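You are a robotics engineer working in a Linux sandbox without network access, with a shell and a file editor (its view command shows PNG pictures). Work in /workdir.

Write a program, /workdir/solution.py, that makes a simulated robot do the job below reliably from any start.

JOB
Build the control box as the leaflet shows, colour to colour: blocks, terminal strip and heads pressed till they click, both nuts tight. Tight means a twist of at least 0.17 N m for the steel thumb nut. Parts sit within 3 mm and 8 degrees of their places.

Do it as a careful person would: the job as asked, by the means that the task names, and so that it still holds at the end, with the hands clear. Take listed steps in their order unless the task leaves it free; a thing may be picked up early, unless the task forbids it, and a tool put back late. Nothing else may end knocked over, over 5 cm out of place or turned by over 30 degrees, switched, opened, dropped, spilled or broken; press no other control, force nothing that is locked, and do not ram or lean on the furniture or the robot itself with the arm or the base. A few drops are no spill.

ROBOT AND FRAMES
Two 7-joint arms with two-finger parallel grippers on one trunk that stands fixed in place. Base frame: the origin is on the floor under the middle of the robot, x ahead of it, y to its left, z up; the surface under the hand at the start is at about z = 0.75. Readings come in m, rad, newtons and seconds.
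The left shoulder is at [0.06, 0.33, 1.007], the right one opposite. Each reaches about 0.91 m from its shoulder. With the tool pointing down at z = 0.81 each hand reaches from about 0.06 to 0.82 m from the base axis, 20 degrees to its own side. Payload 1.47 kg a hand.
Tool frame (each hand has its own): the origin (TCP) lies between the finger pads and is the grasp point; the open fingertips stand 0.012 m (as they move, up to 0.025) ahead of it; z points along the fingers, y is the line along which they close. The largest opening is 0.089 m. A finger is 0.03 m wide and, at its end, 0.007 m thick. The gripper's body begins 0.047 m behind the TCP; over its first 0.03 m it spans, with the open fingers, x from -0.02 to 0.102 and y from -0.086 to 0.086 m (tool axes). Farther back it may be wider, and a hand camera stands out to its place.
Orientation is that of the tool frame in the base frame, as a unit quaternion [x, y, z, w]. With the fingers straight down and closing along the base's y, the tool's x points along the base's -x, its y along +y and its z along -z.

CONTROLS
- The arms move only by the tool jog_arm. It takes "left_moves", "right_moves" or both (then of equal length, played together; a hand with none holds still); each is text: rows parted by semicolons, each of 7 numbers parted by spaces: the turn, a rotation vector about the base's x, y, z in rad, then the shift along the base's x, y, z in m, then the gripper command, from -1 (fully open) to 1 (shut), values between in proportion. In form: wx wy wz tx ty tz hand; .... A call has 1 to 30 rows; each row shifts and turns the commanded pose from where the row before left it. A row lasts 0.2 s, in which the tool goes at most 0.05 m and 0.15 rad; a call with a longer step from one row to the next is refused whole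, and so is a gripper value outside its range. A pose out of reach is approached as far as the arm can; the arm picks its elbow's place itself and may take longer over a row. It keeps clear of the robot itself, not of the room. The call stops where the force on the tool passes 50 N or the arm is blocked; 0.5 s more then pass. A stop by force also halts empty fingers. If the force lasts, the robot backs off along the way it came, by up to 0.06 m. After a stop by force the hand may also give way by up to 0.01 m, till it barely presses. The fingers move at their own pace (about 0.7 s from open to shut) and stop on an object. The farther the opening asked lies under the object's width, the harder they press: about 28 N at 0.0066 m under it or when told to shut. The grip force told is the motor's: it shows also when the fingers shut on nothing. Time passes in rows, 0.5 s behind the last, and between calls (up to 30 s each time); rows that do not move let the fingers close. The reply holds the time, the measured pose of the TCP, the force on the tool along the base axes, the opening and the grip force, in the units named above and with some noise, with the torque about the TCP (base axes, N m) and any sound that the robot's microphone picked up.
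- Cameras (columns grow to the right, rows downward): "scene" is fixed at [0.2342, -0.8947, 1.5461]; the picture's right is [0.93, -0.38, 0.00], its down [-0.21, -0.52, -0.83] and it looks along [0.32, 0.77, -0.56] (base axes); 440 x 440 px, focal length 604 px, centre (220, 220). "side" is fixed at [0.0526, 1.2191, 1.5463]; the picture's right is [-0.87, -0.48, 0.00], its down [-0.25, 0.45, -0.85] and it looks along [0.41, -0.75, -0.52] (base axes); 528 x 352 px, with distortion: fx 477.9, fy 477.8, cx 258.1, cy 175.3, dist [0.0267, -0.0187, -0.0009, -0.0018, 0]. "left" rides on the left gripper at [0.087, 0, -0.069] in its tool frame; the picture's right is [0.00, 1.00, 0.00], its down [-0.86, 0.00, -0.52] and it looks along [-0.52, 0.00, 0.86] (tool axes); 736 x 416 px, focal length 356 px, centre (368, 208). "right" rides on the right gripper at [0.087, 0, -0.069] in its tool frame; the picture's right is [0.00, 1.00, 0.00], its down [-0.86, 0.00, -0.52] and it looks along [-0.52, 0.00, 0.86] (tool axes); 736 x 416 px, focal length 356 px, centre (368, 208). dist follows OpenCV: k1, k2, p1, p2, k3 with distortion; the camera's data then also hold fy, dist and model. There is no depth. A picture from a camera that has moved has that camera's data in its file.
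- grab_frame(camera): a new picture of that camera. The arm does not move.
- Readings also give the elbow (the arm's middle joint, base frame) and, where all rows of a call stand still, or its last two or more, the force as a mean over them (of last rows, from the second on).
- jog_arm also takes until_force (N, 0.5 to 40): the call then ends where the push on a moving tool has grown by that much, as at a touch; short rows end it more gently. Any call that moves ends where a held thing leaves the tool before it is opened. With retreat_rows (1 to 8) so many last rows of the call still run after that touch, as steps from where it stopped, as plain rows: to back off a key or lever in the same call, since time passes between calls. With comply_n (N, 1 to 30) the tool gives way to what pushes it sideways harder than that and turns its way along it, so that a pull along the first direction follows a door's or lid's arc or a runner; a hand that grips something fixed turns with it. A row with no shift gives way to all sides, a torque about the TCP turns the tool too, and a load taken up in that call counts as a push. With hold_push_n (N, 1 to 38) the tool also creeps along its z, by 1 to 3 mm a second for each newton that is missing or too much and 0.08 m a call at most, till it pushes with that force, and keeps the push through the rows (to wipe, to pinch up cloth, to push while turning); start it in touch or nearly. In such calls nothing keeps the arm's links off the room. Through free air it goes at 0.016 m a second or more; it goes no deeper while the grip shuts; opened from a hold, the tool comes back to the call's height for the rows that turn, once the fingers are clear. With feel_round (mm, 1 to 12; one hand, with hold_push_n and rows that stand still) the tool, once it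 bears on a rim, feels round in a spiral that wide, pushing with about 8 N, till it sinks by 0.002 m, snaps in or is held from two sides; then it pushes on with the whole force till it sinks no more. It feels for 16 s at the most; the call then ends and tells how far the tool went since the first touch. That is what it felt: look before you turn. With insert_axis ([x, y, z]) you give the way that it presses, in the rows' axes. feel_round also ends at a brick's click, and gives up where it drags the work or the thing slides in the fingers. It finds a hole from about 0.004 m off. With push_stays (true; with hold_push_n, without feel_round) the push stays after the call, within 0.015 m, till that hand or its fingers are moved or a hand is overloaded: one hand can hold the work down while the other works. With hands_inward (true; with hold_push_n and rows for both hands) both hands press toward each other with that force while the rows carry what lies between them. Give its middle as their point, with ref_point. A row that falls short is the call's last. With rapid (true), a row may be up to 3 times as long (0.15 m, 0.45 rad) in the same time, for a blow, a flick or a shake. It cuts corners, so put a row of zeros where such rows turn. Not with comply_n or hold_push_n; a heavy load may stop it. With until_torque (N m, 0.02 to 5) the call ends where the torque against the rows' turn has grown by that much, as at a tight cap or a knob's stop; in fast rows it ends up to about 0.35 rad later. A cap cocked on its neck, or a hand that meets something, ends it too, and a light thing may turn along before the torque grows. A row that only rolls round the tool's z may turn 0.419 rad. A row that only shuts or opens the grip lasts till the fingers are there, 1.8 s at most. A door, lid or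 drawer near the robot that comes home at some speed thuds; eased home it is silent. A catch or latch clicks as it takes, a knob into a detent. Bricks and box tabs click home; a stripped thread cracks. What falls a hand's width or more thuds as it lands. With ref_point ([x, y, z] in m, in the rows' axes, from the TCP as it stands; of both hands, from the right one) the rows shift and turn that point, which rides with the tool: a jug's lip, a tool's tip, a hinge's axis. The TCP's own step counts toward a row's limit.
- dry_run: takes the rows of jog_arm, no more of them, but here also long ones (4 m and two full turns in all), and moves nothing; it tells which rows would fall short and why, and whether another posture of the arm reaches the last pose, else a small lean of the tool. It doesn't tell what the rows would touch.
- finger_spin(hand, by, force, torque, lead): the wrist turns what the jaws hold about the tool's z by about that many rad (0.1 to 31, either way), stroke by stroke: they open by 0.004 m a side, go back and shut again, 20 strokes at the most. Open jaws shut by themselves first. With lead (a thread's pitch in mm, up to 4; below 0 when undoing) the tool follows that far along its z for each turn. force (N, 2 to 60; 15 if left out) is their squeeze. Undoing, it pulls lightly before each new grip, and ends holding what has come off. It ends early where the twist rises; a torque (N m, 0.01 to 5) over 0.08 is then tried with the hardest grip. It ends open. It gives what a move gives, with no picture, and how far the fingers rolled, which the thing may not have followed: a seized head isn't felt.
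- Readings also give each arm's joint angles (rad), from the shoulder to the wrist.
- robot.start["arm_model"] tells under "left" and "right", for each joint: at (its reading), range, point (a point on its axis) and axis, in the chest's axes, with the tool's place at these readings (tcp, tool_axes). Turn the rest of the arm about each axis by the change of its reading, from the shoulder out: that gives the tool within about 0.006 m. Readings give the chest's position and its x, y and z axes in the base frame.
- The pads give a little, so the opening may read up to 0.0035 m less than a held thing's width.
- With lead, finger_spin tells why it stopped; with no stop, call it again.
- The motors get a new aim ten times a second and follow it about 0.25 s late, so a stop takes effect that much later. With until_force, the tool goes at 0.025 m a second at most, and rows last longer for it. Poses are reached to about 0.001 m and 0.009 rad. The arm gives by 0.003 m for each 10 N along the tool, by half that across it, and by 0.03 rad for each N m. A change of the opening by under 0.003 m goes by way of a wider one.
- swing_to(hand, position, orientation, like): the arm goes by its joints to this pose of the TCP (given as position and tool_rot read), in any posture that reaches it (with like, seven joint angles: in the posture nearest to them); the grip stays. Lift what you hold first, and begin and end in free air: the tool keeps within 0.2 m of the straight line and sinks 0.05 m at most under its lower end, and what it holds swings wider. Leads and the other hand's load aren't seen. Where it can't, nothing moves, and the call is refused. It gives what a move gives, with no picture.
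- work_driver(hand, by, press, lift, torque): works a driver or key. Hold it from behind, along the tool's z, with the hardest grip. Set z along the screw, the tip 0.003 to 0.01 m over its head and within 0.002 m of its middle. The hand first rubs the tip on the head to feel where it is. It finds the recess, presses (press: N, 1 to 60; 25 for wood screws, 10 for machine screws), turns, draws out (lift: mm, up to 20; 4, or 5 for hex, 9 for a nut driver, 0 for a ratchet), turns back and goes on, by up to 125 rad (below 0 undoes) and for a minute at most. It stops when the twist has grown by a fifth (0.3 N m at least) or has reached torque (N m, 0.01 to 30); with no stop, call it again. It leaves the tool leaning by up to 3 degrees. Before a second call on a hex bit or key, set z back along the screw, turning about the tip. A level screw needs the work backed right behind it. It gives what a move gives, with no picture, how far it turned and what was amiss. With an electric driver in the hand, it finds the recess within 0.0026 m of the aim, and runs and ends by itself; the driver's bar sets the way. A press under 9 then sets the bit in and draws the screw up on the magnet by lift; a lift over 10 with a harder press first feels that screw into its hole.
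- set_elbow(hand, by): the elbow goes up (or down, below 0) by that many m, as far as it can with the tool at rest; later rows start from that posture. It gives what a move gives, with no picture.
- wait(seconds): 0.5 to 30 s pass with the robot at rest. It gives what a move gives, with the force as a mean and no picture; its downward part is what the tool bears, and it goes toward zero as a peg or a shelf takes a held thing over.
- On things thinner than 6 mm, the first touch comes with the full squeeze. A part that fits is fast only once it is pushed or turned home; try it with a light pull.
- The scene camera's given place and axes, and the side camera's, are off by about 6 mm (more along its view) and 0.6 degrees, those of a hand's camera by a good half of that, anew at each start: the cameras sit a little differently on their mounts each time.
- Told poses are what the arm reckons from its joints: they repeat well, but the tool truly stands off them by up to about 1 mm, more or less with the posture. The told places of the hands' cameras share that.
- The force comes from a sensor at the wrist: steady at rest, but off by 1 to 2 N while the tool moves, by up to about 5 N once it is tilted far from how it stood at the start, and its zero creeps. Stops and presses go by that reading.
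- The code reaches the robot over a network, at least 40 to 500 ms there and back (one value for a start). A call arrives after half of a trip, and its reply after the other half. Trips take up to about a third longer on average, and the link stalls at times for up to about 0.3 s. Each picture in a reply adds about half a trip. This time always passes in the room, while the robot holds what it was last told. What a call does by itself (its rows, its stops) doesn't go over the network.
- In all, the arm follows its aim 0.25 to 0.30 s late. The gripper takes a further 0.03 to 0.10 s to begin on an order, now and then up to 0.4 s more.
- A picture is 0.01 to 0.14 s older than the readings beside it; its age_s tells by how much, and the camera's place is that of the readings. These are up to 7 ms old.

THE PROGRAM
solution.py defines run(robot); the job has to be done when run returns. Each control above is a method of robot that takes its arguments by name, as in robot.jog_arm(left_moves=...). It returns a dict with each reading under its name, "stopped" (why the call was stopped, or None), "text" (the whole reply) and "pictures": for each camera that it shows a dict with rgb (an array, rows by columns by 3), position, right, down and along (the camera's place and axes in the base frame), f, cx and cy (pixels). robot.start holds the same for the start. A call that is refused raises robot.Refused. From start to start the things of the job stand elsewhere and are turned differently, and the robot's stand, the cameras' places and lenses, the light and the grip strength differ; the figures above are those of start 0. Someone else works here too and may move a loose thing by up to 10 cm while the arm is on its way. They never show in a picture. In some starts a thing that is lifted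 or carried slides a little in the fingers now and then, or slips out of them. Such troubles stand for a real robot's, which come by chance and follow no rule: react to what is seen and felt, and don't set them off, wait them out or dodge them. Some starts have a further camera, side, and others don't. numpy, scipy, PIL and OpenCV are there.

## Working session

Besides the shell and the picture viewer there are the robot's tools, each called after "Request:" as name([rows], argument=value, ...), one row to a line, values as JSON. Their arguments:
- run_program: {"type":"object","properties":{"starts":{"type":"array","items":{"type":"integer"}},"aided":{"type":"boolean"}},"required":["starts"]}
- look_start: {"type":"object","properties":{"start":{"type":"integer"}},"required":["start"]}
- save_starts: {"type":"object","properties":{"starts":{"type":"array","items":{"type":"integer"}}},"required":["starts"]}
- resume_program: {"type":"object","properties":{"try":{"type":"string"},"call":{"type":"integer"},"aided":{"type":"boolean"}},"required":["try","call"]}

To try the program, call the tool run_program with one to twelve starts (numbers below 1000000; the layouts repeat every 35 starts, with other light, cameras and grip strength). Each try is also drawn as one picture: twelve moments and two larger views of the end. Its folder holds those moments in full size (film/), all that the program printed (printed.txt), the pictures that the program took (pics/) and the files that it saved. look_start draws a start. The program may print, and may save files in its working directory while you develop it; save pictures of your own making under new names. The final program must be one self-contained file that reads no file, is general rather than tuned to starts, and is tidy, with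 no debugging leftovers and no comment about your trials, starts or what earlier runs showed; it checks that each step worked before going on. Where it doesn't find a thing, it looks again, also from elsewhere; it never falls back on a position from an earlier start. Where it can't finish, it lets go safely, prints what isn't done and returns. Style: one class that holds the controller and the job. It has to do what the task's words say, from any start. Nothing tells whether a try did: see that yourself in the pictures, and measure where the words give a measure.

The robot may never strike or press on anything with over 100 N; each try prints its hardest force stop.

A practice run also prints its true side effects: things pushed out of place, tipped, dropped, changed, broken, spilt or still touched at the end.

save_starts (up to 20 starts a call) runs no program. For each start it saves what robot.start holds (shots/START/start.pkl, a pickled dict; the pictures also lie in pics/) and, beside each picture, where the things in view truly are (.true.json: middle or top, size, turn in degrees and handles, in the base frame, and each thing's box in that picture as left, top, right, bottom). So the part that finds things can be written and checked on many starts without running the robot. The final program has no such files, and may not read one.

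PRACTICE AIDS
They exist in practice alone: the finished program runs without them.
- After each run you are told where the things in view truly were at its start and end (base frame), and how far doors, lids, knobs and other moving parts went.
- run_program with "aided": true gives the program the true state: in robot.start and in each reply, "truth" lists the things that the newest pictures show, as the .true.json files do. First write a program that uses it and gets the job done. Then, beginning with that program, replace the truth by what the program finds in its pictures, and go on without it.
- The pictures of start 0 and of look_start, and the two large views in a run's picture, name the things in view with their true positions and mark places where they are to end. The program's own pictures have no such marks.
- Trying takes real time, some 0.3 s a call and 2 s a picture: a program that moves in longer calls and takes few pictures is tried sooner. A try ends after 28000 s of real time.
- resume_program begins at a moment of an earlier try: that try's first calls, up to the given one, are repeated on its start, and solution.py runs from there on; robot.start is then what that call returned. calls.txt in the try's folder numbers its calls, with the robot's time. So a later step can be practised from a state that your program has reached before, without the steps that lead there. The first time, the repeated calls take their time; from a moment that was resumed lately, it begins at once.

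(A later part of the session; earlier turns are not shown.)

```bash
cd /workdir && sed -n 421,830p src/f_job.py; cat dev/wrap.py
```

```text
    def plan_release(self, hand, thing, grip, width, goals):
        """The best of the goals at which a hand can let go of a part that it holds in this way."""
        options = []
        for goal in goals:
            tool = goal.pose @ inverse(grip)
            if lean_of(tool) <= goal.most_lean and abs(tool[2, 1]) < 0.2:
                fall = np.clip(TABLE + 0.0045 - underside(tool, width + RELEASE)[1:].min(), 0, 0.012)
                options.append((goal.cost + 1.5 * effort(hand, tool) + 400 * fall, raised(tool, fall), goal))
        best = Record(cost=np.inf)
        for least, tool, goal in sorted(options, key=lambda option: option[0]):
            if least >= best.cost:
                break
            cost, blocker = self.hindrance(hand, tool, width + RELEASE, thing)
            if least + cost < best.cost:
                cost += self.cost_onward(thing, goal)
            if least + cost < best.cost:
                best = Record(cost=least + cost, blocker=blocker, goal=tool @ grip)
        return best

    def cost_onward(self, thing, goal):
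        """How much harder than usual it is to take a part on from a goal; only so many goals are thought through."""
        quarters = quarters_of(goal.pose)
        if goal.onward is not None and self.forethought > 0:
            self.forethought -= 1
            pose, thing.pose = thing.pose, goal.pose
            cost = min(self.plan(thing, goal.onward).cost, DEAD_END)
            goal.extra = max(cost + 1 - QUARTER * quarters, 0) if quarters or cost == DEAD_END else 0
            thing.pose, goal.onward = pose, None
        return goal.extra if goal.onward is None else QUARTER * (quarters > 0)

    def plan(self, thing, goals, awkward=False):
        """The hand and the grasp that bring a part most easily to one of the goals."""
        options = [(grasp.cost + effort(hand, grasp.tool) + 0.1 * (hand != self.hand)
                    + 2 * sum(resembles(grasp.tool, miss) for miss in self.misses), hand, grasp)
                   for grasp in grasps_of(thing, awkward) for hand in HANDS]
        best, releases, floor = Record(cost=np.inf, blocker=None), {}, min(map(cost_of, goals), default=np.inf)
        for least, hand, grasp in sorted(options, key=lambda option: option[0]):
            for margin, extra in ((0.014, 0), (0.006, 0.5), (0.003, 1.5))[:2 + awkward]:
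                key, opening = (hand, *grasp.grip.round(3).ravel()), min(grasp.span + margin, OPEN)
                if least + extra + (releases[key].cost if key in releases else floor) >= best.cost:
                    break
                cost, blocker = self.hindrance(hand, grasp.tool, opening, thing)
                cost += least + extra
                if cost + floor < best.cost and key not in releases:
                    releases[key] = self.plan_release(hand, thing, grasp.grip, grasp.width, goals)
                if key in releases and cost + releases[key].cost < best.cost:
                    best = Record(cost=cost + releases[key].cost, thing=thing, hand=hand, width=grasp.width, opening=opening,
                                  hold=inverse(thing.pose) @ grasp.tool, blocker=blocker or releases[key].blocker)
        return best

    def plan_stopover(self, thing):
        goals = self.stopover_goals(thing)
        plan = self.plan(thing, goals)
        return self.plan(thing, goals, awkward=True) if plan.cost == np.inf else plan

    def seat_goals(self, kind, seat):
        """The poses in which a part is let go on the box. A nut is spun about the tool's own axis."""
        return [Record(pose=raised(self.box @ seat @ turn(z=2 * np.pi * way / kind.ways), kind.short), cost=0,
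                       most_lean=0.07 if kind is NUT else 0.45 if self.held else 0.3, onward=None, extra=0)
                for way in range(kind.ways)]

    def hands_for(self, kind, seat):
        """The hands that can put a part on its seat with the tool upright."""
        part = Record(kind=kind, pose=np.eye(4), seat=seat)
        grasp = [grasp for grasp in grasps_of(part) if lean_of(grasp.tool) < 0.01][-1]
        goals = self.seat_goals(kind, seat)
        if kind is NUT and any(clearances(HANDS[0], goal.pose @ grasp.tool, 0.04, self.furniture).min() < 0.008 for goal in goals):
            return []
        return [hand for hand in HANDS if reach_left(hand, raised(goals[0].pose @ grasp.tool, 0.06)) > 0.004
                and self.plan_release(hand, part, grasp.grip, grasp.width, goals).cost < np.inf]

    def free_room(self, thing):
        """For each cell, how far it is from the edge of the mat and from all but this part."""
        others = [distance_from(other.kind, other.pose) for other in self.standing(thing)]
        if thing is not self.anchor:
            others.append(distance_from(GLAND, self.box @ shift(0.14)))
        return np.min(others + [ndimage.distance_transform_edt(self.mat) * CELL - 0.01], axis=0)

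    def bench_goals(self, thing, ways, costs, onward=None):
        """The best free places on the bench, one for each zone, for a part turned in any of these ways."""
        points, radius = spine(thing.kind, ways[0])
        room = self.free_room(thing)
        spare = np.min([ndimage.shift(room, -point / CELL, order=0) for point in points - points.mean(0)], axis=0) - radius
        costs = costs + np.where(spare > 0.006, 3 * np.clip(1 - spare / 0.05, 0, 1) ** 2, np.inf)
        goals = []
        for cell in ndimage.minimum_position(costs, ZONES, np.unique(ZONES[costs < np.inf])) if costs.min() < np.inf else []:
            for way in ways:
                spot = CELLS[cell][:2] - spine(thing.kind, way)[0].mean(0)
                pose = shift(*spot, TABLE - bottom_of(thing.kind, way)) @ way
                goals.append(Record(pose=pose, cost=costs[cell], most_lean=1.15, onward=onward, extra=0))
        return goals

    def stopover_goals(self, thing):
        """Places on the bench that bring a part on: within reach of the other hand, or nearer to upright."""
        if thing is self.anchor:
            return self.base_goals()
        seat = next(seat for kind, seat in self.open_steps() if kind is thing.kind)
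        here, there = (np.linalg.norm(CELLS[..., :2] - pose[:2, 3], axis=2) for pose in (thing.pose, self.box @ seat))
        reach = np.any([within_reach(hand) for hand in self.hands_for(thing.kind, seat) or HANDS], axis=0)
        yaws = [turn(z=heading(self.box) + way * np.pi / 6) for way in range(12)]
        goals, onward, self.forethought = [], self.seat_goals(thing.kind, seat), 30
        for quarters in range(quarters_of(thing.pose) + 1):
            costs = np.where(reach, 1.5 * here + there + QUARTER * quarters, np.inf)
            if thing is not self.held and quarters == quarters_of(thing.pose) and self.lies_flat(thing):
                costs[here < 0.04] = np.inf
            ways = [yaw @ rest for yaw in yaws for rest in RESTS if quarters_of(rest) == quarters]
            groups = [[way] for way in ways] if thing.kind is COVER else [ways]
            onward = [goal for group in groups for goal in self.bench_goals(thing, group, costs, onward)]
            goals += onward
        if thing is self.held or not self.lies_flat(thing):
            ways = [yaw @ shift(*-thing.pose[:3, 3]) @ thing.pose for yaw in yaws]
            goals += self.bench_goals(thing, ways[:1 if thing.kind is COVER else None], 1.5 * here + 25)
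        return goals

    def base_goals(self):
        """Places for the base where every seat is in reach, best of both hands."""
        far = ndimage.distance_transform_edt(self.mat | (np.cumsum(self.mat, axis=0) <= 20)) * CELL
        goals = []
        for yaw in np.arange(36) * np.pi / 18:
            costs = 2 * np.linalg.norm(CELLS[..., :2] - self.box[:2, 3], axis=2) + 0.3 * abs(wrap(yaw - heading(self.box)))
            for offset in np.outer((-0.1, 0, 0.14), (np.cos(yaw), np.sin(yaw))):
                costs = costs + np.choose(sum(within_reach(hand, offset) * 1 for hand in HANDS), (np.inf, 0.6, 0))
                costs[ndimage.shift(far, -offset / CELL, order=0) < 0.12] = np.inf
            goals += self.bench_goals(self.anchor, [turn(z=yaw)], costs)
        return goals

    # ------------------------------------------------------------ handling

    def close_on(self, plan):
        """Goes down round a part and shuts the fingers; tells whether they stopped at its width."""
        thing, tool = plan.thing, plan.thing.pose @ plan.hold
        over_it = carry(thing.pose, thing.kind.hull)[:, 2].max() + 0.003 - underside(tool, plan.opening)[0]
        for height in (over_it, 0):
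            if self.lower(raised(tool, height), 5, 4 * MM) and self.tool[2, 3] > tool[2, 3] + 1.5 * MM:
                return False
        self.set_fingers(0)
        return abs(self.gap - plan.width) < (0.0045 if self.lies_flat(thing) else 0.008)

    def pick(self, plan):
        """Takes a part as planned; tells whether it did, or found the bench changed."""
        thing, tool = plan.thing, plan.thing.pose @ plan.hold
        self.use(plan.hand)
        self.move(self.overhead(self.tool))
        self.openings[self.hand] = plan.opening
        looks_past = tool[2, 0] < -0.3
        self.travel(tool_at(thing.pose[:3, 3], heading(tool) + np.pi) if looks_past else tool)
        if not self.check_surroundings(self.look(), thing) or not self.is_clear(thing.pose @ plan.hold, plan.opening, thing):
            return False
        if looks_past:
            self.travel(thing.pose @ plan.hold)
        if not self.close_on(plan):
            self.set_fingers(plan.opening)
            self.misses.append(tool)
            thing.lost = True
            raise RuntimeError(f"the fingers did not get hold of the {thing.kind.name}")
        self.held, self.grip = thing, squared(thing.kind, inverse(self.tool) @ thing.pose)
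        self.clicked = False
        return True

    def release_pose(self, goals):
        release = self.plan_release(self.hand, self.held, self.grip, self.gap, goals)
        if release.cost == np.inf or release.blocker:
            raise RuntimeError(f"there is no way to let go of the {self.held.kind.name} as it is held")
        return release.goal

    def put_down(self):
        """Sets the held part on a free place of the bench; one that was or is tipped has to be found anew."""
        thing = self.held
        tipped = tilt(thing.pose) > 0.1
        for _ in range(3):
            thing.pose = self.tool @ self.grip
            goal = self.release_pose(self.stopover_goals(thing))
            self.travel(goal @ inverse(self.grip))
            view = self.look()
            measured = self.measure_grip(view)
            self.check_surroundings(view, None)
            if (self.is_clear(goal @ inverse(self.grip), self.gap + RELEASE, thing)
                    and not any(overlapping(Record(kind=thing.kind, pose=goal), other, 1.0) for other in self.standing())):
                break
        self.travel(goal @ inverse(self.grip))
        if not self.lower(raised(goal @ inverse(self.grip), 0.006), 4, 4 * MM):
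            self.lower(raised(goal @ inverse(self.grip), -0.006), 2.5, MM)
        self.let_go()
        self.set_pose(thing, raised(thing.pose, TABLE - bottom_of(thing.kind, thing.pose)))
        thing.lost = tipped or not measured or tilt(thing.pose) > 0.07

    def make_way(self, plan):
        """Carries out a plan that ends on the bench, or first moves what is in its way."""
        for _ in range(3):
            if plan.cost < np.inf and plan.blocker:
                plan = self.plan_stopover(plan.blocker)
        if plan.cost == np.inf or plan.blocker:
            raise RuntimeError("no hand can get at the part")
        if self.pick(plan):
            self.put_down()

    def insert(self, seat):
        """Brings the held part over its seat and lowers it in, trying again if it lands on a rim."""
        def aim(height):
            return raised(self.box @ place @ inverse(self.grip), height)

        def goes_in(force):
            self.lower(raised(self.tool, aim(-2 * MM)[2, 3] - self.tool[2, 3]), force)
            falls_home = entry > 0.018
            return self.tool[2, 3] < aim((9 if falls_home else 2.5) * MM)[2, 3]

        kind, settled = self.held.kind, False
        entry = kind.entry - kind.short
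        for nudge in NUDGES:
            for _ in range(0 if settled else 4):
                place = inverse(self.box) @ self.release_pose(self.seat_goals(kind, seat))
                self.travel(self.vantage(aim(0), seat))
                if self.check_surroundings(self.look_at_load(), self.anchor):
                    break
            if not settled:
                self.travel(aim(entry))
            self.move(aim(entry + 0.012))
            view = self.look_at_load()
            fit = fit_pose(lenient(view), self.anchor.kind, self.anchor.pose, self.bodies(view, self.anchor), KNOWN, (5, 3, 2))
            settled = (fit.support > 0.45 or fit.seen < 40) and lean_of(aim(0)) < self.seat_goals(kind, seat)[0].most_lean
            if settled:
                self.set_pose(self.anchor, fit.pose)
                self.close_in(shift(*self.tool[:2, :2] @ nudge) @ aim(entry))
                if goes_in(3):
                    return
                self.wiggle()
                if goes_in(8):
                    return
                self.move(raised(self.tool, aim(entry + 0.006)[2, 3] - self.tool[2, 3]))
        raise RuntimeError(f"the {kind.name} does not go into its place")

    def press_home(self):
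        """Presses the held part ever harder till it clicks; tells whether it did."""
        for force in (14, 19, 24, 30):
            if not self.clicked:
                self.lower(raised(self.tool, -0.022), force, MM)
        return self.clicked

    def roll(self, by, **options):
        rows = int(abs(by) / 0.4) + 1
        return self.jog([self.tool @ turn(z=by * (row + 1) / rows) for row in range(rows)], **options)

    def turn_back(self, height, wound):
        """Opens the jaws just enough to clear both the nut and the necks, and sets them for the next stroke."""
        self.set_fingers(NUT_WIDTH + RELEASE)
        self.lower(raised(self.tool, height - self.tool[2, 3]), 4)
        self.roll(wound - self.wound)

    def run_down(self, depth):
        """Spins the nut between the fingers down its stud by that much, or till it resists."""
        left, goal = depth / NUT_LEAD, self.tool[2, 3] - depth
        while left > 0.1:
            by = np.clip(2.2 - self.wound, 0, min(left, 2.75))
            if self.roll(by, until_torque=0.15):
                return
            left -= by
            self.turn_back(goal + left * NUT_LEAD, -1.4)
            self.set_fingers(NUT_WIDTH - 3 * MM)
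            if not -2 * MM < self.gap - NUT_WIDTH < 3 * MM:
                raise RuntimeError("the fingers lost the nut")

    def spin(self, seat, torque):
        """Turns the nut on in a deep hold across the box; tells whether the twist rose to that torque."""
< truncated lines 265-277 >
...UT.short if fresh else min(NUT.short, (nut.pose - self.box @ seat)[2, 3])
        self.run_down(height - 0.4 * MM)
        for _ in range(40):
            if self.spin(seat, 0.15) and any(self.spin(seat, torque) for torque in TWISTS):
                return
        raise RuntimeError("the nut does not get tight")

    def fasten(self, seat, fresh=True):
        """Makes the held part fast on its seat and lets go. One that is not freshly set there may be fast already."""
        thing = self.held
        if thing.kind is NUT:
            return self.tighten(seat, fresh)
        silent = thing.kind.clicks and not self.press_home()
        self.let_go()
        if silent and fresh:
            thing.lost = True
            raise RuntimeError(f"the {thing.kind.name} did not click")

    def confirm(self, thing, seat):
        """Checks in a picture, from other places if need be, that a part sits in its place."""
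        above = self.overhead(self.tool)
        for offset in ((0, 0), (0, 0.04), (-0.04, -0.04)):
            self.travel(shift(*above[:2, :2] @ offset) @ above)
            view = lenient(self.look())
            if thing.kind is not COVER:
                self.locate(view, self.anchor)
            place = self.box @ seat
            fit = fit_pose(view, thing.kind, place, self.bodies(view, thing), SEATED)
            if (fit.support > 0.5 and apart(fit.pose, place) < (6 if thing.kind is COVER else 3) * MM
                    and abs(fit.pose - place)[2, 3] < 3 * MM and tilt(fit.pose) < min(0.14, 3 * MM / thing.kind.high[0])):
                thing.pose, thing.seat, thing.lost = place, seat, False
                if thing.kind is COVER:
                    self.anchor = thing
                return
        thing.lost = True
        raise RuntimeError(f"the {thing.kind.name} does not sit in its place")

    def seats_entered(self, thing):
        """The seat in which a loose part stands, as it may after a fall; most often there is none."""
        def entered(offset):
            return (apart(offset, np.eye(4)) < 3.5 * MM and -0.01 < offset[2, 3] < highest and tilt(offset) < 0.15
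                    and (thing.kind.ways == ROUND or np.cos(thing.kind.ways * heading(offset)) > 0.9))

        highest = thing.kind.entry - MM if thing.kind.clicks or thing.kind is NUT else 3 * MM
        return [seat for kind, seat in self.open_steps() if kind is thing.kind and entered(inverse(self.box @ seat) @ thing.pose)]

    def finish_entered(self, thing, seat):
        if thing.kind.clicks or thing.kind is NUT:
            plan = self.plan(thing, self.seat_goals(thing.kind, seat))
            if plan.cost == np.inf or plan.blocker:
                return self.make_way(plan)
            if not self.pick(plan):
                return None
            self.fasten(seat, fresh=False)
        return self.confirm(thing, seat)

    def bring(self, parts, kind, seat):
        """Fits the handiest of these parts, or moves it or what is in its way a stage on."""
        goals = self.seat_goals(kind, seat)
        plan = min((self.plan(thing, goals if thing.kind is kind and self.lies_flat(thing) else []) for thing in parts), key=cost_of)
        if plan.cost > 4:
            stopover = min(map(self.plan_stopover, parts), key=cost_of)
            if stopover.cost + 2.5 < plan.cost or plan.cost == np.inf:
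                return self.make_way(stopover)
        if plan.blocker:
            return self.make_way(plan)
        if self.pick(plan):
            self.insert(seat)
            self.fasten(seat)
            self.confirm(plan.thing, seat)

    def fit_part(self, kind, seat):
        """Makes one move toward getting a part of this kind on the seat; tells whether one is there."""
        for thing in self.things:
            if thing.lost:
                self.search(thing)
        loose = [thing for thing in self.things if thing.seat is None]
        own = [thing for thing in loose if thing.kind is kind]
        entered = [(thing, place) for thing in own for place in self.seats_entered(thing)]
        on_box = [thing for thing in loose if overlapping(thing, Record(kind=kind, pose=self.box @ seat), 1.0)
                  or overlapping(thing, self.anchor) and not self.lies_flat(thing)]
        if not own:
            raise LookupError(f"no {kind.name} was found")
        if entered:
            self.finish_entered(*entered[0])
        else:
            self.bring(on_box or own, kind, seat)
        return any(thing.seat is seat for thing in self.things)

    def place_base(self):
        """Moves the base only if some seat on it is out of reach; tells whether all are in reach."""
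        if self.anchor.lost:
            self.search(self.anchor)
        if all(self.hands_for(kind, seat) for kind, seat in STEPS):
            return True
        return self.make_way(self.plan(self.anchor, self.base_goals()))

    def persist(self, step, *arguments):
        """Repeats a step till it tells that it is done."""
        reason = "it took too many moves"
        for _ in range(20):
            try:
                if self.held:
                    self.put_down()
                if step(*arguments):
                    return
            except (RuntimeError, self.robot.Refused) as setback:
                reason = setback
        raise RuntimeError(reason)

    def build(self):
        try:
            self.take_stock()
            self.persist(self.place_base)
            while self.open_steps():
                self.persist(self.fit_part, *self.open_steps()[0])
            print("The control box is built.")
        except (RuntimeError, LookupError, self.robot.Refused) as reason:
            print(f"Stopped, as {reason}. Not done: {', '.join(kind.name for kind, _ in self.open_steps())}.")
        try:
            if self.held:
                self.lower(raised(self.tool, TABLE - self.tool[2, 3]), 3)
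                self.let_go()
            self.park()
        except (RuntimeError, self.robot.Refused) as reason:
            print(f"The hand could not be taken clear: {reason}.")


def run(robot):
    BoxBuilder(robot).build()


# ================= development wrapper =================
import pickle as _pk, time as _time, traceback as _tb, os as _os
np.set_printoptions(precision=4, suppress=True, linewidth=200)
def L(*a): open('log.txt', 'a').write(' '.join(map(str, a)) + '\n')
_KINDS = {k.name: k for k in [BASE] + [k for k, _ in STEPS]}
def _P(p): return '(%.4f %.4f %.4f y%.1f t%.1f)' % (*p[:3, 3], np.degrees(heading(p)), np.degrees(tilt(p)))
class _Robot:
    def __init__(s, r, n=0): s.r, s.start, s.Refused, s.n, s.b = r, r.start, r.Refused, n, None
    def __getattr__(s, name):
        def call(**k):
            s.n += 1; h = s.b.hand; r = _inject(s, k) if name == 'jog_arm' else getattr(s.r, name)(**k)
            _moves(s, r)
            if name == 'wait' and k['seconds'] > .6: L('      #%d twist' % s.n, r[h + '_torque'][2], r[h + '_finger_force'])
            if name == 'grab_frame':
                c = dict(r['pictures'][k['camera']]); c['rgb'] = cv2.imencode('.png', c['rgb'])[1]
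                _pk.dump(dict(cam=c, hand=h, read={a: v for a, v in s.b.reading.items() if a not in ('pictures', 'text', 'truth')}, truth=r.get('truth'), state=_state(s.b)), open('v%04d_look.pkl' % s.n, 'wb'))
                L('    #%d look' % s.n, _held_truth(s.b, r))
            elif name != 'wait':
                st = (r['stopped'] or '').replace("the force on the tool changed by as much as was asked; the commanded pose now lies on the row's line, as far along as the tool got", 'TOUCH')
                ex = {a: v for a, v in r.items() if not (a.startswith(('left', 'right', 'chest', 'stopped')) or a in ('text', 'truth', 'pictures', 't'))}
                L('      #%d' % s.n, name[:5], h[0], k.get('until_force', ''), 't', r['t'], r[h + '_position'], 'F', r[h + '_ft_force'], 'gap', r[h + '_finger_gap'], 'q', ' '.join('%.1f' % q for q in r[h + '_joint angles']), st, ex or '')
            return r
        return call
_TN = {'base':'control box base','cover':'control box cover','red block':'contact block','green block':'contact block','blue block':'contact block','thumb nut':'steel thumb nut','collar':'button collar','mushroom head':'stop mushroom','start head':'start button head'}
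_TRUTH = []
def _err(kind, pose, frame=np.eye(4)):
    mid = carry(pose, (0, 0, kind.high[2] / 2))
    c = [t for t in _TRUTH if t['name'] == _TN.get(kind.name, kind.name)]
    if not c: return ''
    t = min(c, key=lambda t: np.linalg.norm(t['centre'] - mid))
    return 'ERR %s tilt %s' % (((mid - t['centre']) @ frame[:3, :3] * 1000).round(1), t['tilt'])
def _held_truth(b, r):
    _TRUTH[:] = r.get('truth') or []
    return 'held ' + _err(b.held.kind, b.tool @ b.grip, level(b.tool, 0)) if b.held else ''
_SEEN = {}
def _moves(s, r):
    for name in {t['name'] for t in r.get('truth') or []}:
        now = [t for t in r['truth'] if t['name'] == name]; old = _SEEN.setdefault(name, [])
        for t in now:
            c = np.array(t['centre'])
            if all(np.linalg.norm(c - o) > .004 for o in old):
                if s.n > 56 and not DROP and not (s.b.held and _TN.get(s.b.held.kind.name, s.b.held.kind.name) == name and r[s.b.hand + '_finger_gap'] > .009): L('  * #%d moved' % s.n, name.split()[-1], t['centre'], 'y%d t%d' % (t.get('yaw', 0), t.get('tilt', 0)))
                old.append(c)
def _idx(l, x): return next((i for i, t in enumerate(l) if t is x), None)
def _state(b):
    d = {k: v for k, v in vars(b).items() if k not in ('robot', 'reading', 'things', 'anchor', 'held', 'last_view')}
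    d.update(things=[{**vars(t), 'kind': t.kind.name, 'step': _idx([s for _, s in STEPS], t.seat)} for t in b.things], anchor=_idx(b.things, b.anchor), held=_idx(b.things, b.held))
    return d
def _restore(b, d):
    vars(b).update(d); b.things = [Record(**{**t, 'kind': _KINDS[t['kind']], 'seat': t['seat'] if t['step'] is None else STEPS[t['step']][1]}) for t in d['things']]
    b.anchor = None if d['anchor'] is None else b.things[d['anchor']]; b.held = None if d['held'] is None else b.things[d['held']]
def _trace(name, before=None, after=None):
    f = getattr(BoxBuilder, name)
    def g(s, *a, **k):
        if before: L(before(s, *a))
        try: r = f(s, *a, **k)
        except Exception as e:
            if not getattr(e, 'told', 0): L('!! SETBACK #%d in' % s.robot.n, name, repr(e)); e.told = 1
            raise
        if after: L(after(s, r, *a))
        return r
    setattr(BoxBuilder, name, g)
_fit_pose = fit_pose
def fit_pose(view, kind, guess, *a, **k):
    import sys
    r = _fit_pose(view, kind, guess, *a, **k); who = sys._getframe(1).f_code.co_name
    if who in ('insert', 'confirm', 'found_seated') or a[1:] and a[1] is SEATED or who == 'fit' and a[1] is GRIPPED or who == 'locate' and (apart(guess, view.tool) < .03 + kind.high[0] or r.seen > 40 and r.support < .5):
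        L('    ~', who, kind.name, 'sup %.2f n %d' % (r.support, r.seen), _P(r.pose), 'd', (step_between(guess, r.pose) * 1000).round(1), _err(kind, r.pose, level(view.tool, 0)))
    return r
_trace('take_stock', after=lambda s, r: 'STOCK ' + '; '.join('%s %.2f %s' % (t.kind.name, t.score, t.pose[:2, 3].round(3)) for t in s.things))
_trace('fit_part', lambda s, k, seat: '== %s x%.0f  #%d t %.0f cpu %.0f' % (k.name, seat[0, 3] * 1000, s.robot.n, s.reading['t'], _time.process_time()))
_trace('pick', lambda s, p: '  pick %s %s %s cost %.2f lean %.2f open %.0f w %.0f -> %s' % (p.thing.kind.name, p.hand, _P(p.thing.pose), p.cost, lean_of(p.thing.pose @ p.hold), p.opening * 1000, p.width * 1000, ''))
_trace('put_down', lambda s, *a: '  put_down')
_trace('search', lambda s, t: '  search ' + t.kind.name + _P(t.pose), lambda s, r, t: '  found ' + _P(t.pose))
for _n in ('insert', 'place_base', 'persist', 'park'): _trace(_n)
_mg = BoxBuilder.measure_grip
def _measure_grip(s, view):
    g = view.tool @ s.grip; ok = _mg(s, view); p = view.tool @ s.grip
    d = step_between(g, p)
    if abs(d[3:]).max() > .001: L('  * grip', s.held.kind.name[-5:], (d[3:] @ level(view.tool, 0)[:3, :3] * 1000).round(1), 't%.0f' % np.degrees(tilt(p)), _err(s.held.kind, p, level(view.tool, 0)))
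    return ok
BoxBuilder.measure_grip = _measure_grip
DROP = 0.0
_INJ = Record(left=None, rng=None, count={})
def _inject(s, k):
    key = s.b.hand + '_moves'; rows = k[key].split(';')
    if _INJ.left is None or not s.b.held or 'until_force' in k: return s.r.jog_arm(**k)
    if _INJ.left >= len(rows): _INJ.left -= len(rows); return s.r.jog_arm(**k)
    at, _INJ.left = _INJ.left, None
    rows = (rows + ['0 0 0 0 0 0 1'] * 3)[:min(at + 3, 30)]
    rows = [r if i < at else r.rsplit(' ', 1)[0] + ' %.3f' % max(-1, 1 - 2 * (s.b.gap + .012) / OPEN) for i, r in enumerate(rows)]
    s.r.jog_arm(**{key: ';'.join(rows)}); s.n += 2
    s.r.jog_arm(**{key: ';'.join(['0 0 0 0 0 0.02 ' + rows[-1].split()[-1]] * 2)})
    L('  * INJECT', s.b.held.kind.name)
    return s.r.jog_arm(**{key: '0 0 0 0 0 0 1;0 0 0 0 0 0 1'})
_ins = BoxBuilder.insert
def _insert(s, seat):
    _INJ.rng = _INJ.rng or np.random.default_rng(int(list(s.robot.start['pictures'].values())[0]['rgb'].sum()) + int(DROP * 1000))
    _INJ.count[id(seat)] = _INJ.count.get(id(seat), 0) + 1
    if _INJ.count[id(seat)] == 1 and _INJ.rng.random() < DROP * (.4 if s.held.kind is COVER else 1):
        goal = s.release_pose(s.seat_goals(s.held.kind, seat)) @ inverse(s.grip)
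        _INJ.left = int(_INJ.rng.integers(1, len(between(s.hand, s.tool, goal)) + 9))
    try: return _ins(s, seat)
    finally: _INJ.left = None
BoxBuilder.insert = _insert
_per = BoxBuilder.persist
STOP = 99
def _persist(s, step, *a):
    global STOP
    STOP -= bool(a)
    if STOP < 0: raise LookupError('dev stop')
    try: return _per(s, step, *a)
    except (RuntimeError, LookupError):
        if not DROP or not a or a[0] is COVER: raise
        L('!! SETBACK #0 GAVE UP on', a[0].name)
        t = max((t for t in s.things if t.kind is a[0] and t.seat is None), key=lambda t: t.lost + (not s.lies_flat(t)) + tilt(t.pose))
        if s.held: s.let_go()
        t.seat, t.lost = a[1], False; s.things = [t for t in s.things if not t.lost]
BoxBuilder.persist = _persist
_fa = fit_anyhow
def fit_anyhow(scenes, kind, line, seats):
    r = _fa(scenes, kind, line, seats)
    L('  * exam', kind.name[-6:], '%.2f' % r.support, *(['t%.0f' % np.degrees(tilt(r.pose)), _err(kind, r.pose)] if r.support else []))
    _pk.dump((kind.name, line), open('x%04d.pkl' % _B[0].robot.n, 'wb'))
    return r
_B = []
RESUME = None
def run(robot):
    r = _Robot(robot); b = r.b = BoxBuilder(r); _B.append(b)
    if RESUME:
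        d = _pk.loads(RESUME[1]); r.n = RESUME[0]; _restore(b, d); b.take_stock = b.look; b.place_base = lambda: True
        _s = _state
        globals()['_state'] = lambda b: {k: v for k, v in _s(b).items() if not callable(v)}
    try: b.build()
    except Exception: L(_tb.format_exc()); raise
    L('END t', b.reading['t'], 'cpu', _time.process_time())
```

```bash
cd /workdir && grep -n "def spin" src/f_job.py && sed -n '/def spin/,/def fasten/p' src/f_job.py; awk '{ if (length($0)>120) c++ } END {print c}' src/*.py; cat dev/sum.py; cat dev/nut.py; cat dev/end.py; ls; ls runs 2>/dev/null | tail -3
```

```text
683:    def spin(self, seat, torque):
    def spin(self, seat, torque):
        """Turns the nut on in a deep hold across the box; tells whether the twist rose to that torque."""
        across = self.wound + heading(self.tool) - heading(self.box) - SPIN / 2
        self.turn_back((self.box @ seat)[2, 3] + 3 * MM + tip_of(NUT_WIDTH), (across + 2) % np.pi - 2)
        self.reading = self.robot.finger_spin(hand=self.hand, by=SPIN, force=15, torque=torque)
        self.openings[self.hand] = NUT_WIDTH + 0.012
        if abs(self.gap - self.openings[self.hand]) > 0.008:
            raise RuntimeError("the fingers lost the nut")
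        return "torque asked" in (self.reading["stopped"] or "")

    def tighten(self, seat, fresh):
        """Spins the held nut most of the way down its stud, and then brings it to its torque."""
        nut, self.held = self.held, None
        nut.pose, nut.lost = self.tool @ self.grip, True
        height = NUT.short if fresh else min(NUT.short, (nut.pose - self.box @ seat)[2, 3])
        self.run_down(height - 0.4 * MM)
        for _ in range(40):
            if self.spin(seat, 0.15) and any(self.spin(seat, torque) for torque in TWISTS):
                return
        raise RuntimeError("the nut does not get tight")

    def fasten(self, seat, fresh=True):
27
import sys,re,glob
for pat in sys.argv[1:]:
  for d in sorted(glob.glob(f'/workdir/runs/{pat}{"" if "start" in pat else "_*"}')):
    out=[];seen={}
    for l in open(d+'/log.txt'):
        if l.startswith('=='):
            m=re.match(r'== (.*) x(\S+)\s+#(\d+)',l);name=m[1].split()[-1][:5];cur=m[3]
        elif l.startswith('  pick'):
            m=re.match(r'  pick (.*) (left|right) .*cost (\S+) lean (\S+)',l);out.append('%s@%s%s%s'%(m[1].split()[-1][:5],globals().get('cur',''),m[2][0],'' if float(m[4])<.05 else '/'+m[4][1:3]))
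        elif l.startswith('  put_down'): out.append('PUT')
        elif l.startswith('  search'): out.append('SEARCH')
        elif ' moved ' in l and re.search(r'(0\.81\d|0\.799|0\.776|0\.774|0\.765|0\.832|0\.828|0\.809)\] y\S+ t[0-5]$',l.strip()): pass
        elif l.startswith('  * grip') and max(abs(float(x)) for x in re.findall(r'-?\d+\.\d*',l))<2.6: pass
        elif l.startswith('  *'): out.append(re.sub(' +',' ',l.strip())[:80])
        elif l.startswith('    ~ insert'): out[-1]+='.'
        elif l.startswith('!!'):
            t=re.sub(r"RuntimeError\(|'\)+|'",'',l[11:].strip())[:150];k=t.split(' ',1)[1];seen[k]=seen.get(k,0)+1
            out.append('\n   !! '+t+'\n    ' if seen[k]<3 else '!!')
        elif l.startswith(('END','Trace')) or 'Error' in l: out.append(l.strip()[:150])
    print(d.split('/')[-1],' '.join(out))
import sys,glob,pickle,re,numpy as np
def rel(d,n,p):
    v=pickle.load(open(f'{d}/v{n:04d}_look.pkl','rb'));T=v['truth']
    c=[t for t in T if 'cover' in t['name']];u=[t for t in T if 'nut' in t['name']]
    if not c or not u: return np.nan
    u=min(u,key=lambda t:np.linalg.norm(np.array(t['centre'])-p));return u['yaw']-c[0]['yaw']
for pat in sys.argv[1:]:
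  for d in sorted(glob.glob(f'/workdir/runs/{pat}_*')):
    out=[];last=None;sp=[]
    for l in open(d+'/log.txt'):
        m=re.match(r'\s+#(\d+) look',l)
        if m:
            if sp and last:
                out.append('%4.0f (%s)'%((rel(d,last,p)-rel(d,int(m[1]),p)+180)%360-180,' '.join(sp[-2:])))
            last=int(m[1]);sp=[]
        elif ' finge ' in l:
            p=np.array(eval(re.search(r'\[[^]]*\]',l)[0]));sp.append(re.search(r"rolled': ([\d.]+)",l)[1][:4]+'T'*('torque asked' in l))
    print(d[-11:],*out)
import sys,glob,pickle,numpy as np
for pat in sys.argv[1:]:
  for d in sorted(glob.glob(f'/workdir/runs/{pat}_*')):
    S={};g=[]
    for f in sorted(glob.glob(d+'/v*_look.pkl')):
        T=pickle.load(open(f,'rb'))['truth'] or []
        B=[t for t in T if 'base' in t['name']]
        if not B: continue
        a=np.radians(B[0]['yaw']);R=np.array([[np.cos(a),np.sin(a),0],[-np.sin(a),np.cos(a),0],[0,0,1]])
        for t in T:
            o=R@(np.array(t['centre'])-B[0]['centre'])*1000
            if abs(o[1])<5 and abs(o[0])<135: S[t['name'].split()[-1],round(o[0]/25)]=(t['tilt'],(t['yaw']-B[0]['yaw']+90)%180-90,o.round())
    print(d[-11:],len(S),[(k[0],v[0],v[1]) for k,v in S.items() if v[0]>1 or k[0]=='gland'])
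__pycache__
dev
lib0.py
lib1.py
mk.sh
mont.py
pics
runs
shots
solution.py
src
start0
tr.py
vw.py
033_start58
033_start66
033_start69
```

```bash
cd /workdir && awk 'length($0)>120 {print FILENAME":"FNR": "$0}' src/*.py; cat dev/ed.py
```

```text
src/b_parts.py:63:                                           (12.8, 0.9), (13.5, 0)], BLACK), grip=2.5, ways=ROUND, entry=20, two_ended=True)
src/d_find.py:193:     return LOOKS_LIKE[colour, view.classes[v, u]][owner == 0].sum() / ((owner == 0).sum() + 5), -np.log(rest.std() + 1e-3)
src/d_find.py:260:     fits = [judged(fitted(seat, SEATED, (12, 6, 4)).pose, SEATED) for seat in seats if apart(seat, shift(*middle)) < 0.015]
src/d_find.py:298:                              and (kind.ways == ROUND or np.cos(kind.ways * (heading(fit.pose) - heading(other.pose))) > 0.9)],
src/e_room.py:51:     layers = [CELLS[(height >= z) & (lowest < z - 0.012) & sparse.any(0)] + UP * z for z in np.arange(0.015, 0.27, 0.015)]
src/e_room.py:179:                 for axis in axes if abs(axis[2]) < 0.72 for side in (-1, 1) for skew in (0, 0.3, -0.3)[:1 + 2 * awkward]]
src/e_room.py:190:         holds = [(depth, aside * MM, 0.1 * abs(aside) + (depth > low)) for depth in {low, shallow} for aside in (0, 10, -10)]
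src/f_job.py:146:         points = np.concatenate([carry(thing.pose, thing.kind.cloud) for thing in self.things if thing is not self.held])
src/f_job.py:167:             route = [ends[0]] + [self.overhead(pose) for a, b in zip(corners, corners[1:]) for pose in between(self.hand, a, b)]
src/f_job.py:184:             hand=self.hand, position=position.tolist(), orientation=Rotation.from_matrix(goal[:3, :3]).as_quat().tolist(),
src/f_job.py:282:             hidden = (np.linalg.norm(around - point - np.outer(along, unit(camera - point)), axis=1) < 0.01) & (along > 0)
src/f_job.py:287:         tools = [tool_at((0, 0, 0), yaw, lean) for yaw in np.arange(12) * np.pi / 6 for lean in (-0.2, 0, 0.3, 0.54, 0.8, 1.1)]
src/f_job.py:301:         line = np.array([on_level(view, middle_of(patch.outline), TABLE + height) for height in np.arange(0.005, 0.11, 0.01)])
src/f_job.py:365:             slid, swung = apart(option.pose, expected) + abs(option.pose - expected)[2, 3], inverse(expected) @ option.pose
src/f_job.py:392:             bodies = [(self.anchor.kind.mesh, self.anchor.pose), (finger_mesh(self.gap), pose)] + self.bodies(view, self.anchor)
src/f_job.py:468:                     best = Record(cost=cost + releases[key].cost, thing=thing, hand=hand, width=grasp.width, opening=opening,
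src/f_job.py:488:         if kind is NUT and any(clearances(HANDS[0], goal.pose @ grasp.tool, 0.04, self.furniture).min() < 0.008 for goal in goals):
src/f_job.py:504:         spare = np.min([ndimage.shift(room, -point / CELL, order=0) for point in points - points.mean(0)], axis=0) - radius
src/f_job.py:507:         for cell in ndimage.minimum_position(costs, ZONES, np.unique(ZONES[costs < np.inf])) if costs.min() < np.inf else []:
src/f_job.py:541:             costs = 2 * np.linalg.norm(CELLS[..., :2] - self.box[:2, 3], axis=2) + 0.3 * abs(wrap(yaw - heading(self.box)))
src/f_job.py:568:         if not self.check_surroundings(self.look(), thing) or not self.is_clear(thing.pose @ plan.hold, plan.opening, thing):
src/f_job.py:599:                     and not any(overlapping(Record(kind=thing.kind, pose=goal), other, 1.0) for other in self.standing())):
src/f_job.py:640:             fit = fit_pose(lenient(view), self.anchor.kind, self.anchor.pose, self.bodies(view, self.anchor), KNOWN, (5, 3, 2))
src/f_job.py:641:             settled = (fit.support > 0.45 or fit.seen < 40) and lean_of(aim(0)) < self.seat_goals(kind, seat)[0].most_lean
src/f_job.py:726:                     and abs(fit.pose - place)[2, 3] < 3 * MM and tilt(fit.pose) < min(0.14, 3 * MM / thing.kind.high[0])):
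src/f_job.py:741:         return [seat for kind, seat in self.open_steps() if kind is thing.kind and entered(inverse(self.box @ seat) @ thing.pose)]
src/f_job.py:756:         plan = min((self.plan(thing, goals if thing.kind is kind and self.lies_flat(thing) else []) for thing in parts), key=cost_of)
import re
class F:
    def __init__(s,n): s.p='/workdir/'+n; s.s=open(s.p).read()
    def __enter__(s): return s
    def __exit__(s,t,*a):
        if t is None: open(s.p,'w').write(s.s)
    def rep(s,a,b,n=1):
        assert s.s.count(a)>=1 and (n==0 or s.s.count(a)==n),(s.s.count(a),a); s.s=s.s.replace(a,b)
    def span(s,name):
        m=re.search(r'^( {0,4})def %s\('%name,s.s,re.M); assert m,name
        e=re.compile(r'\n+(?= {0,%d}\S)|\n*\Z'%len(m[1])).search(s.s,m.end()); return m.start(),e.start(),e.end()
    def fn(s,name,new):
        a,b,c=s.span(name); s.s=s.s[:a]+(new.strip('\n')+s.s[b:] if new else s.s[c:])
    def before(s,name,new):
        a,b,c=s.span(name); s.s=s.s[:a]+new.strip('\n')+('\n\n' if s.s[a]==' ' else '\n\n\n')+s.s[a:]
```

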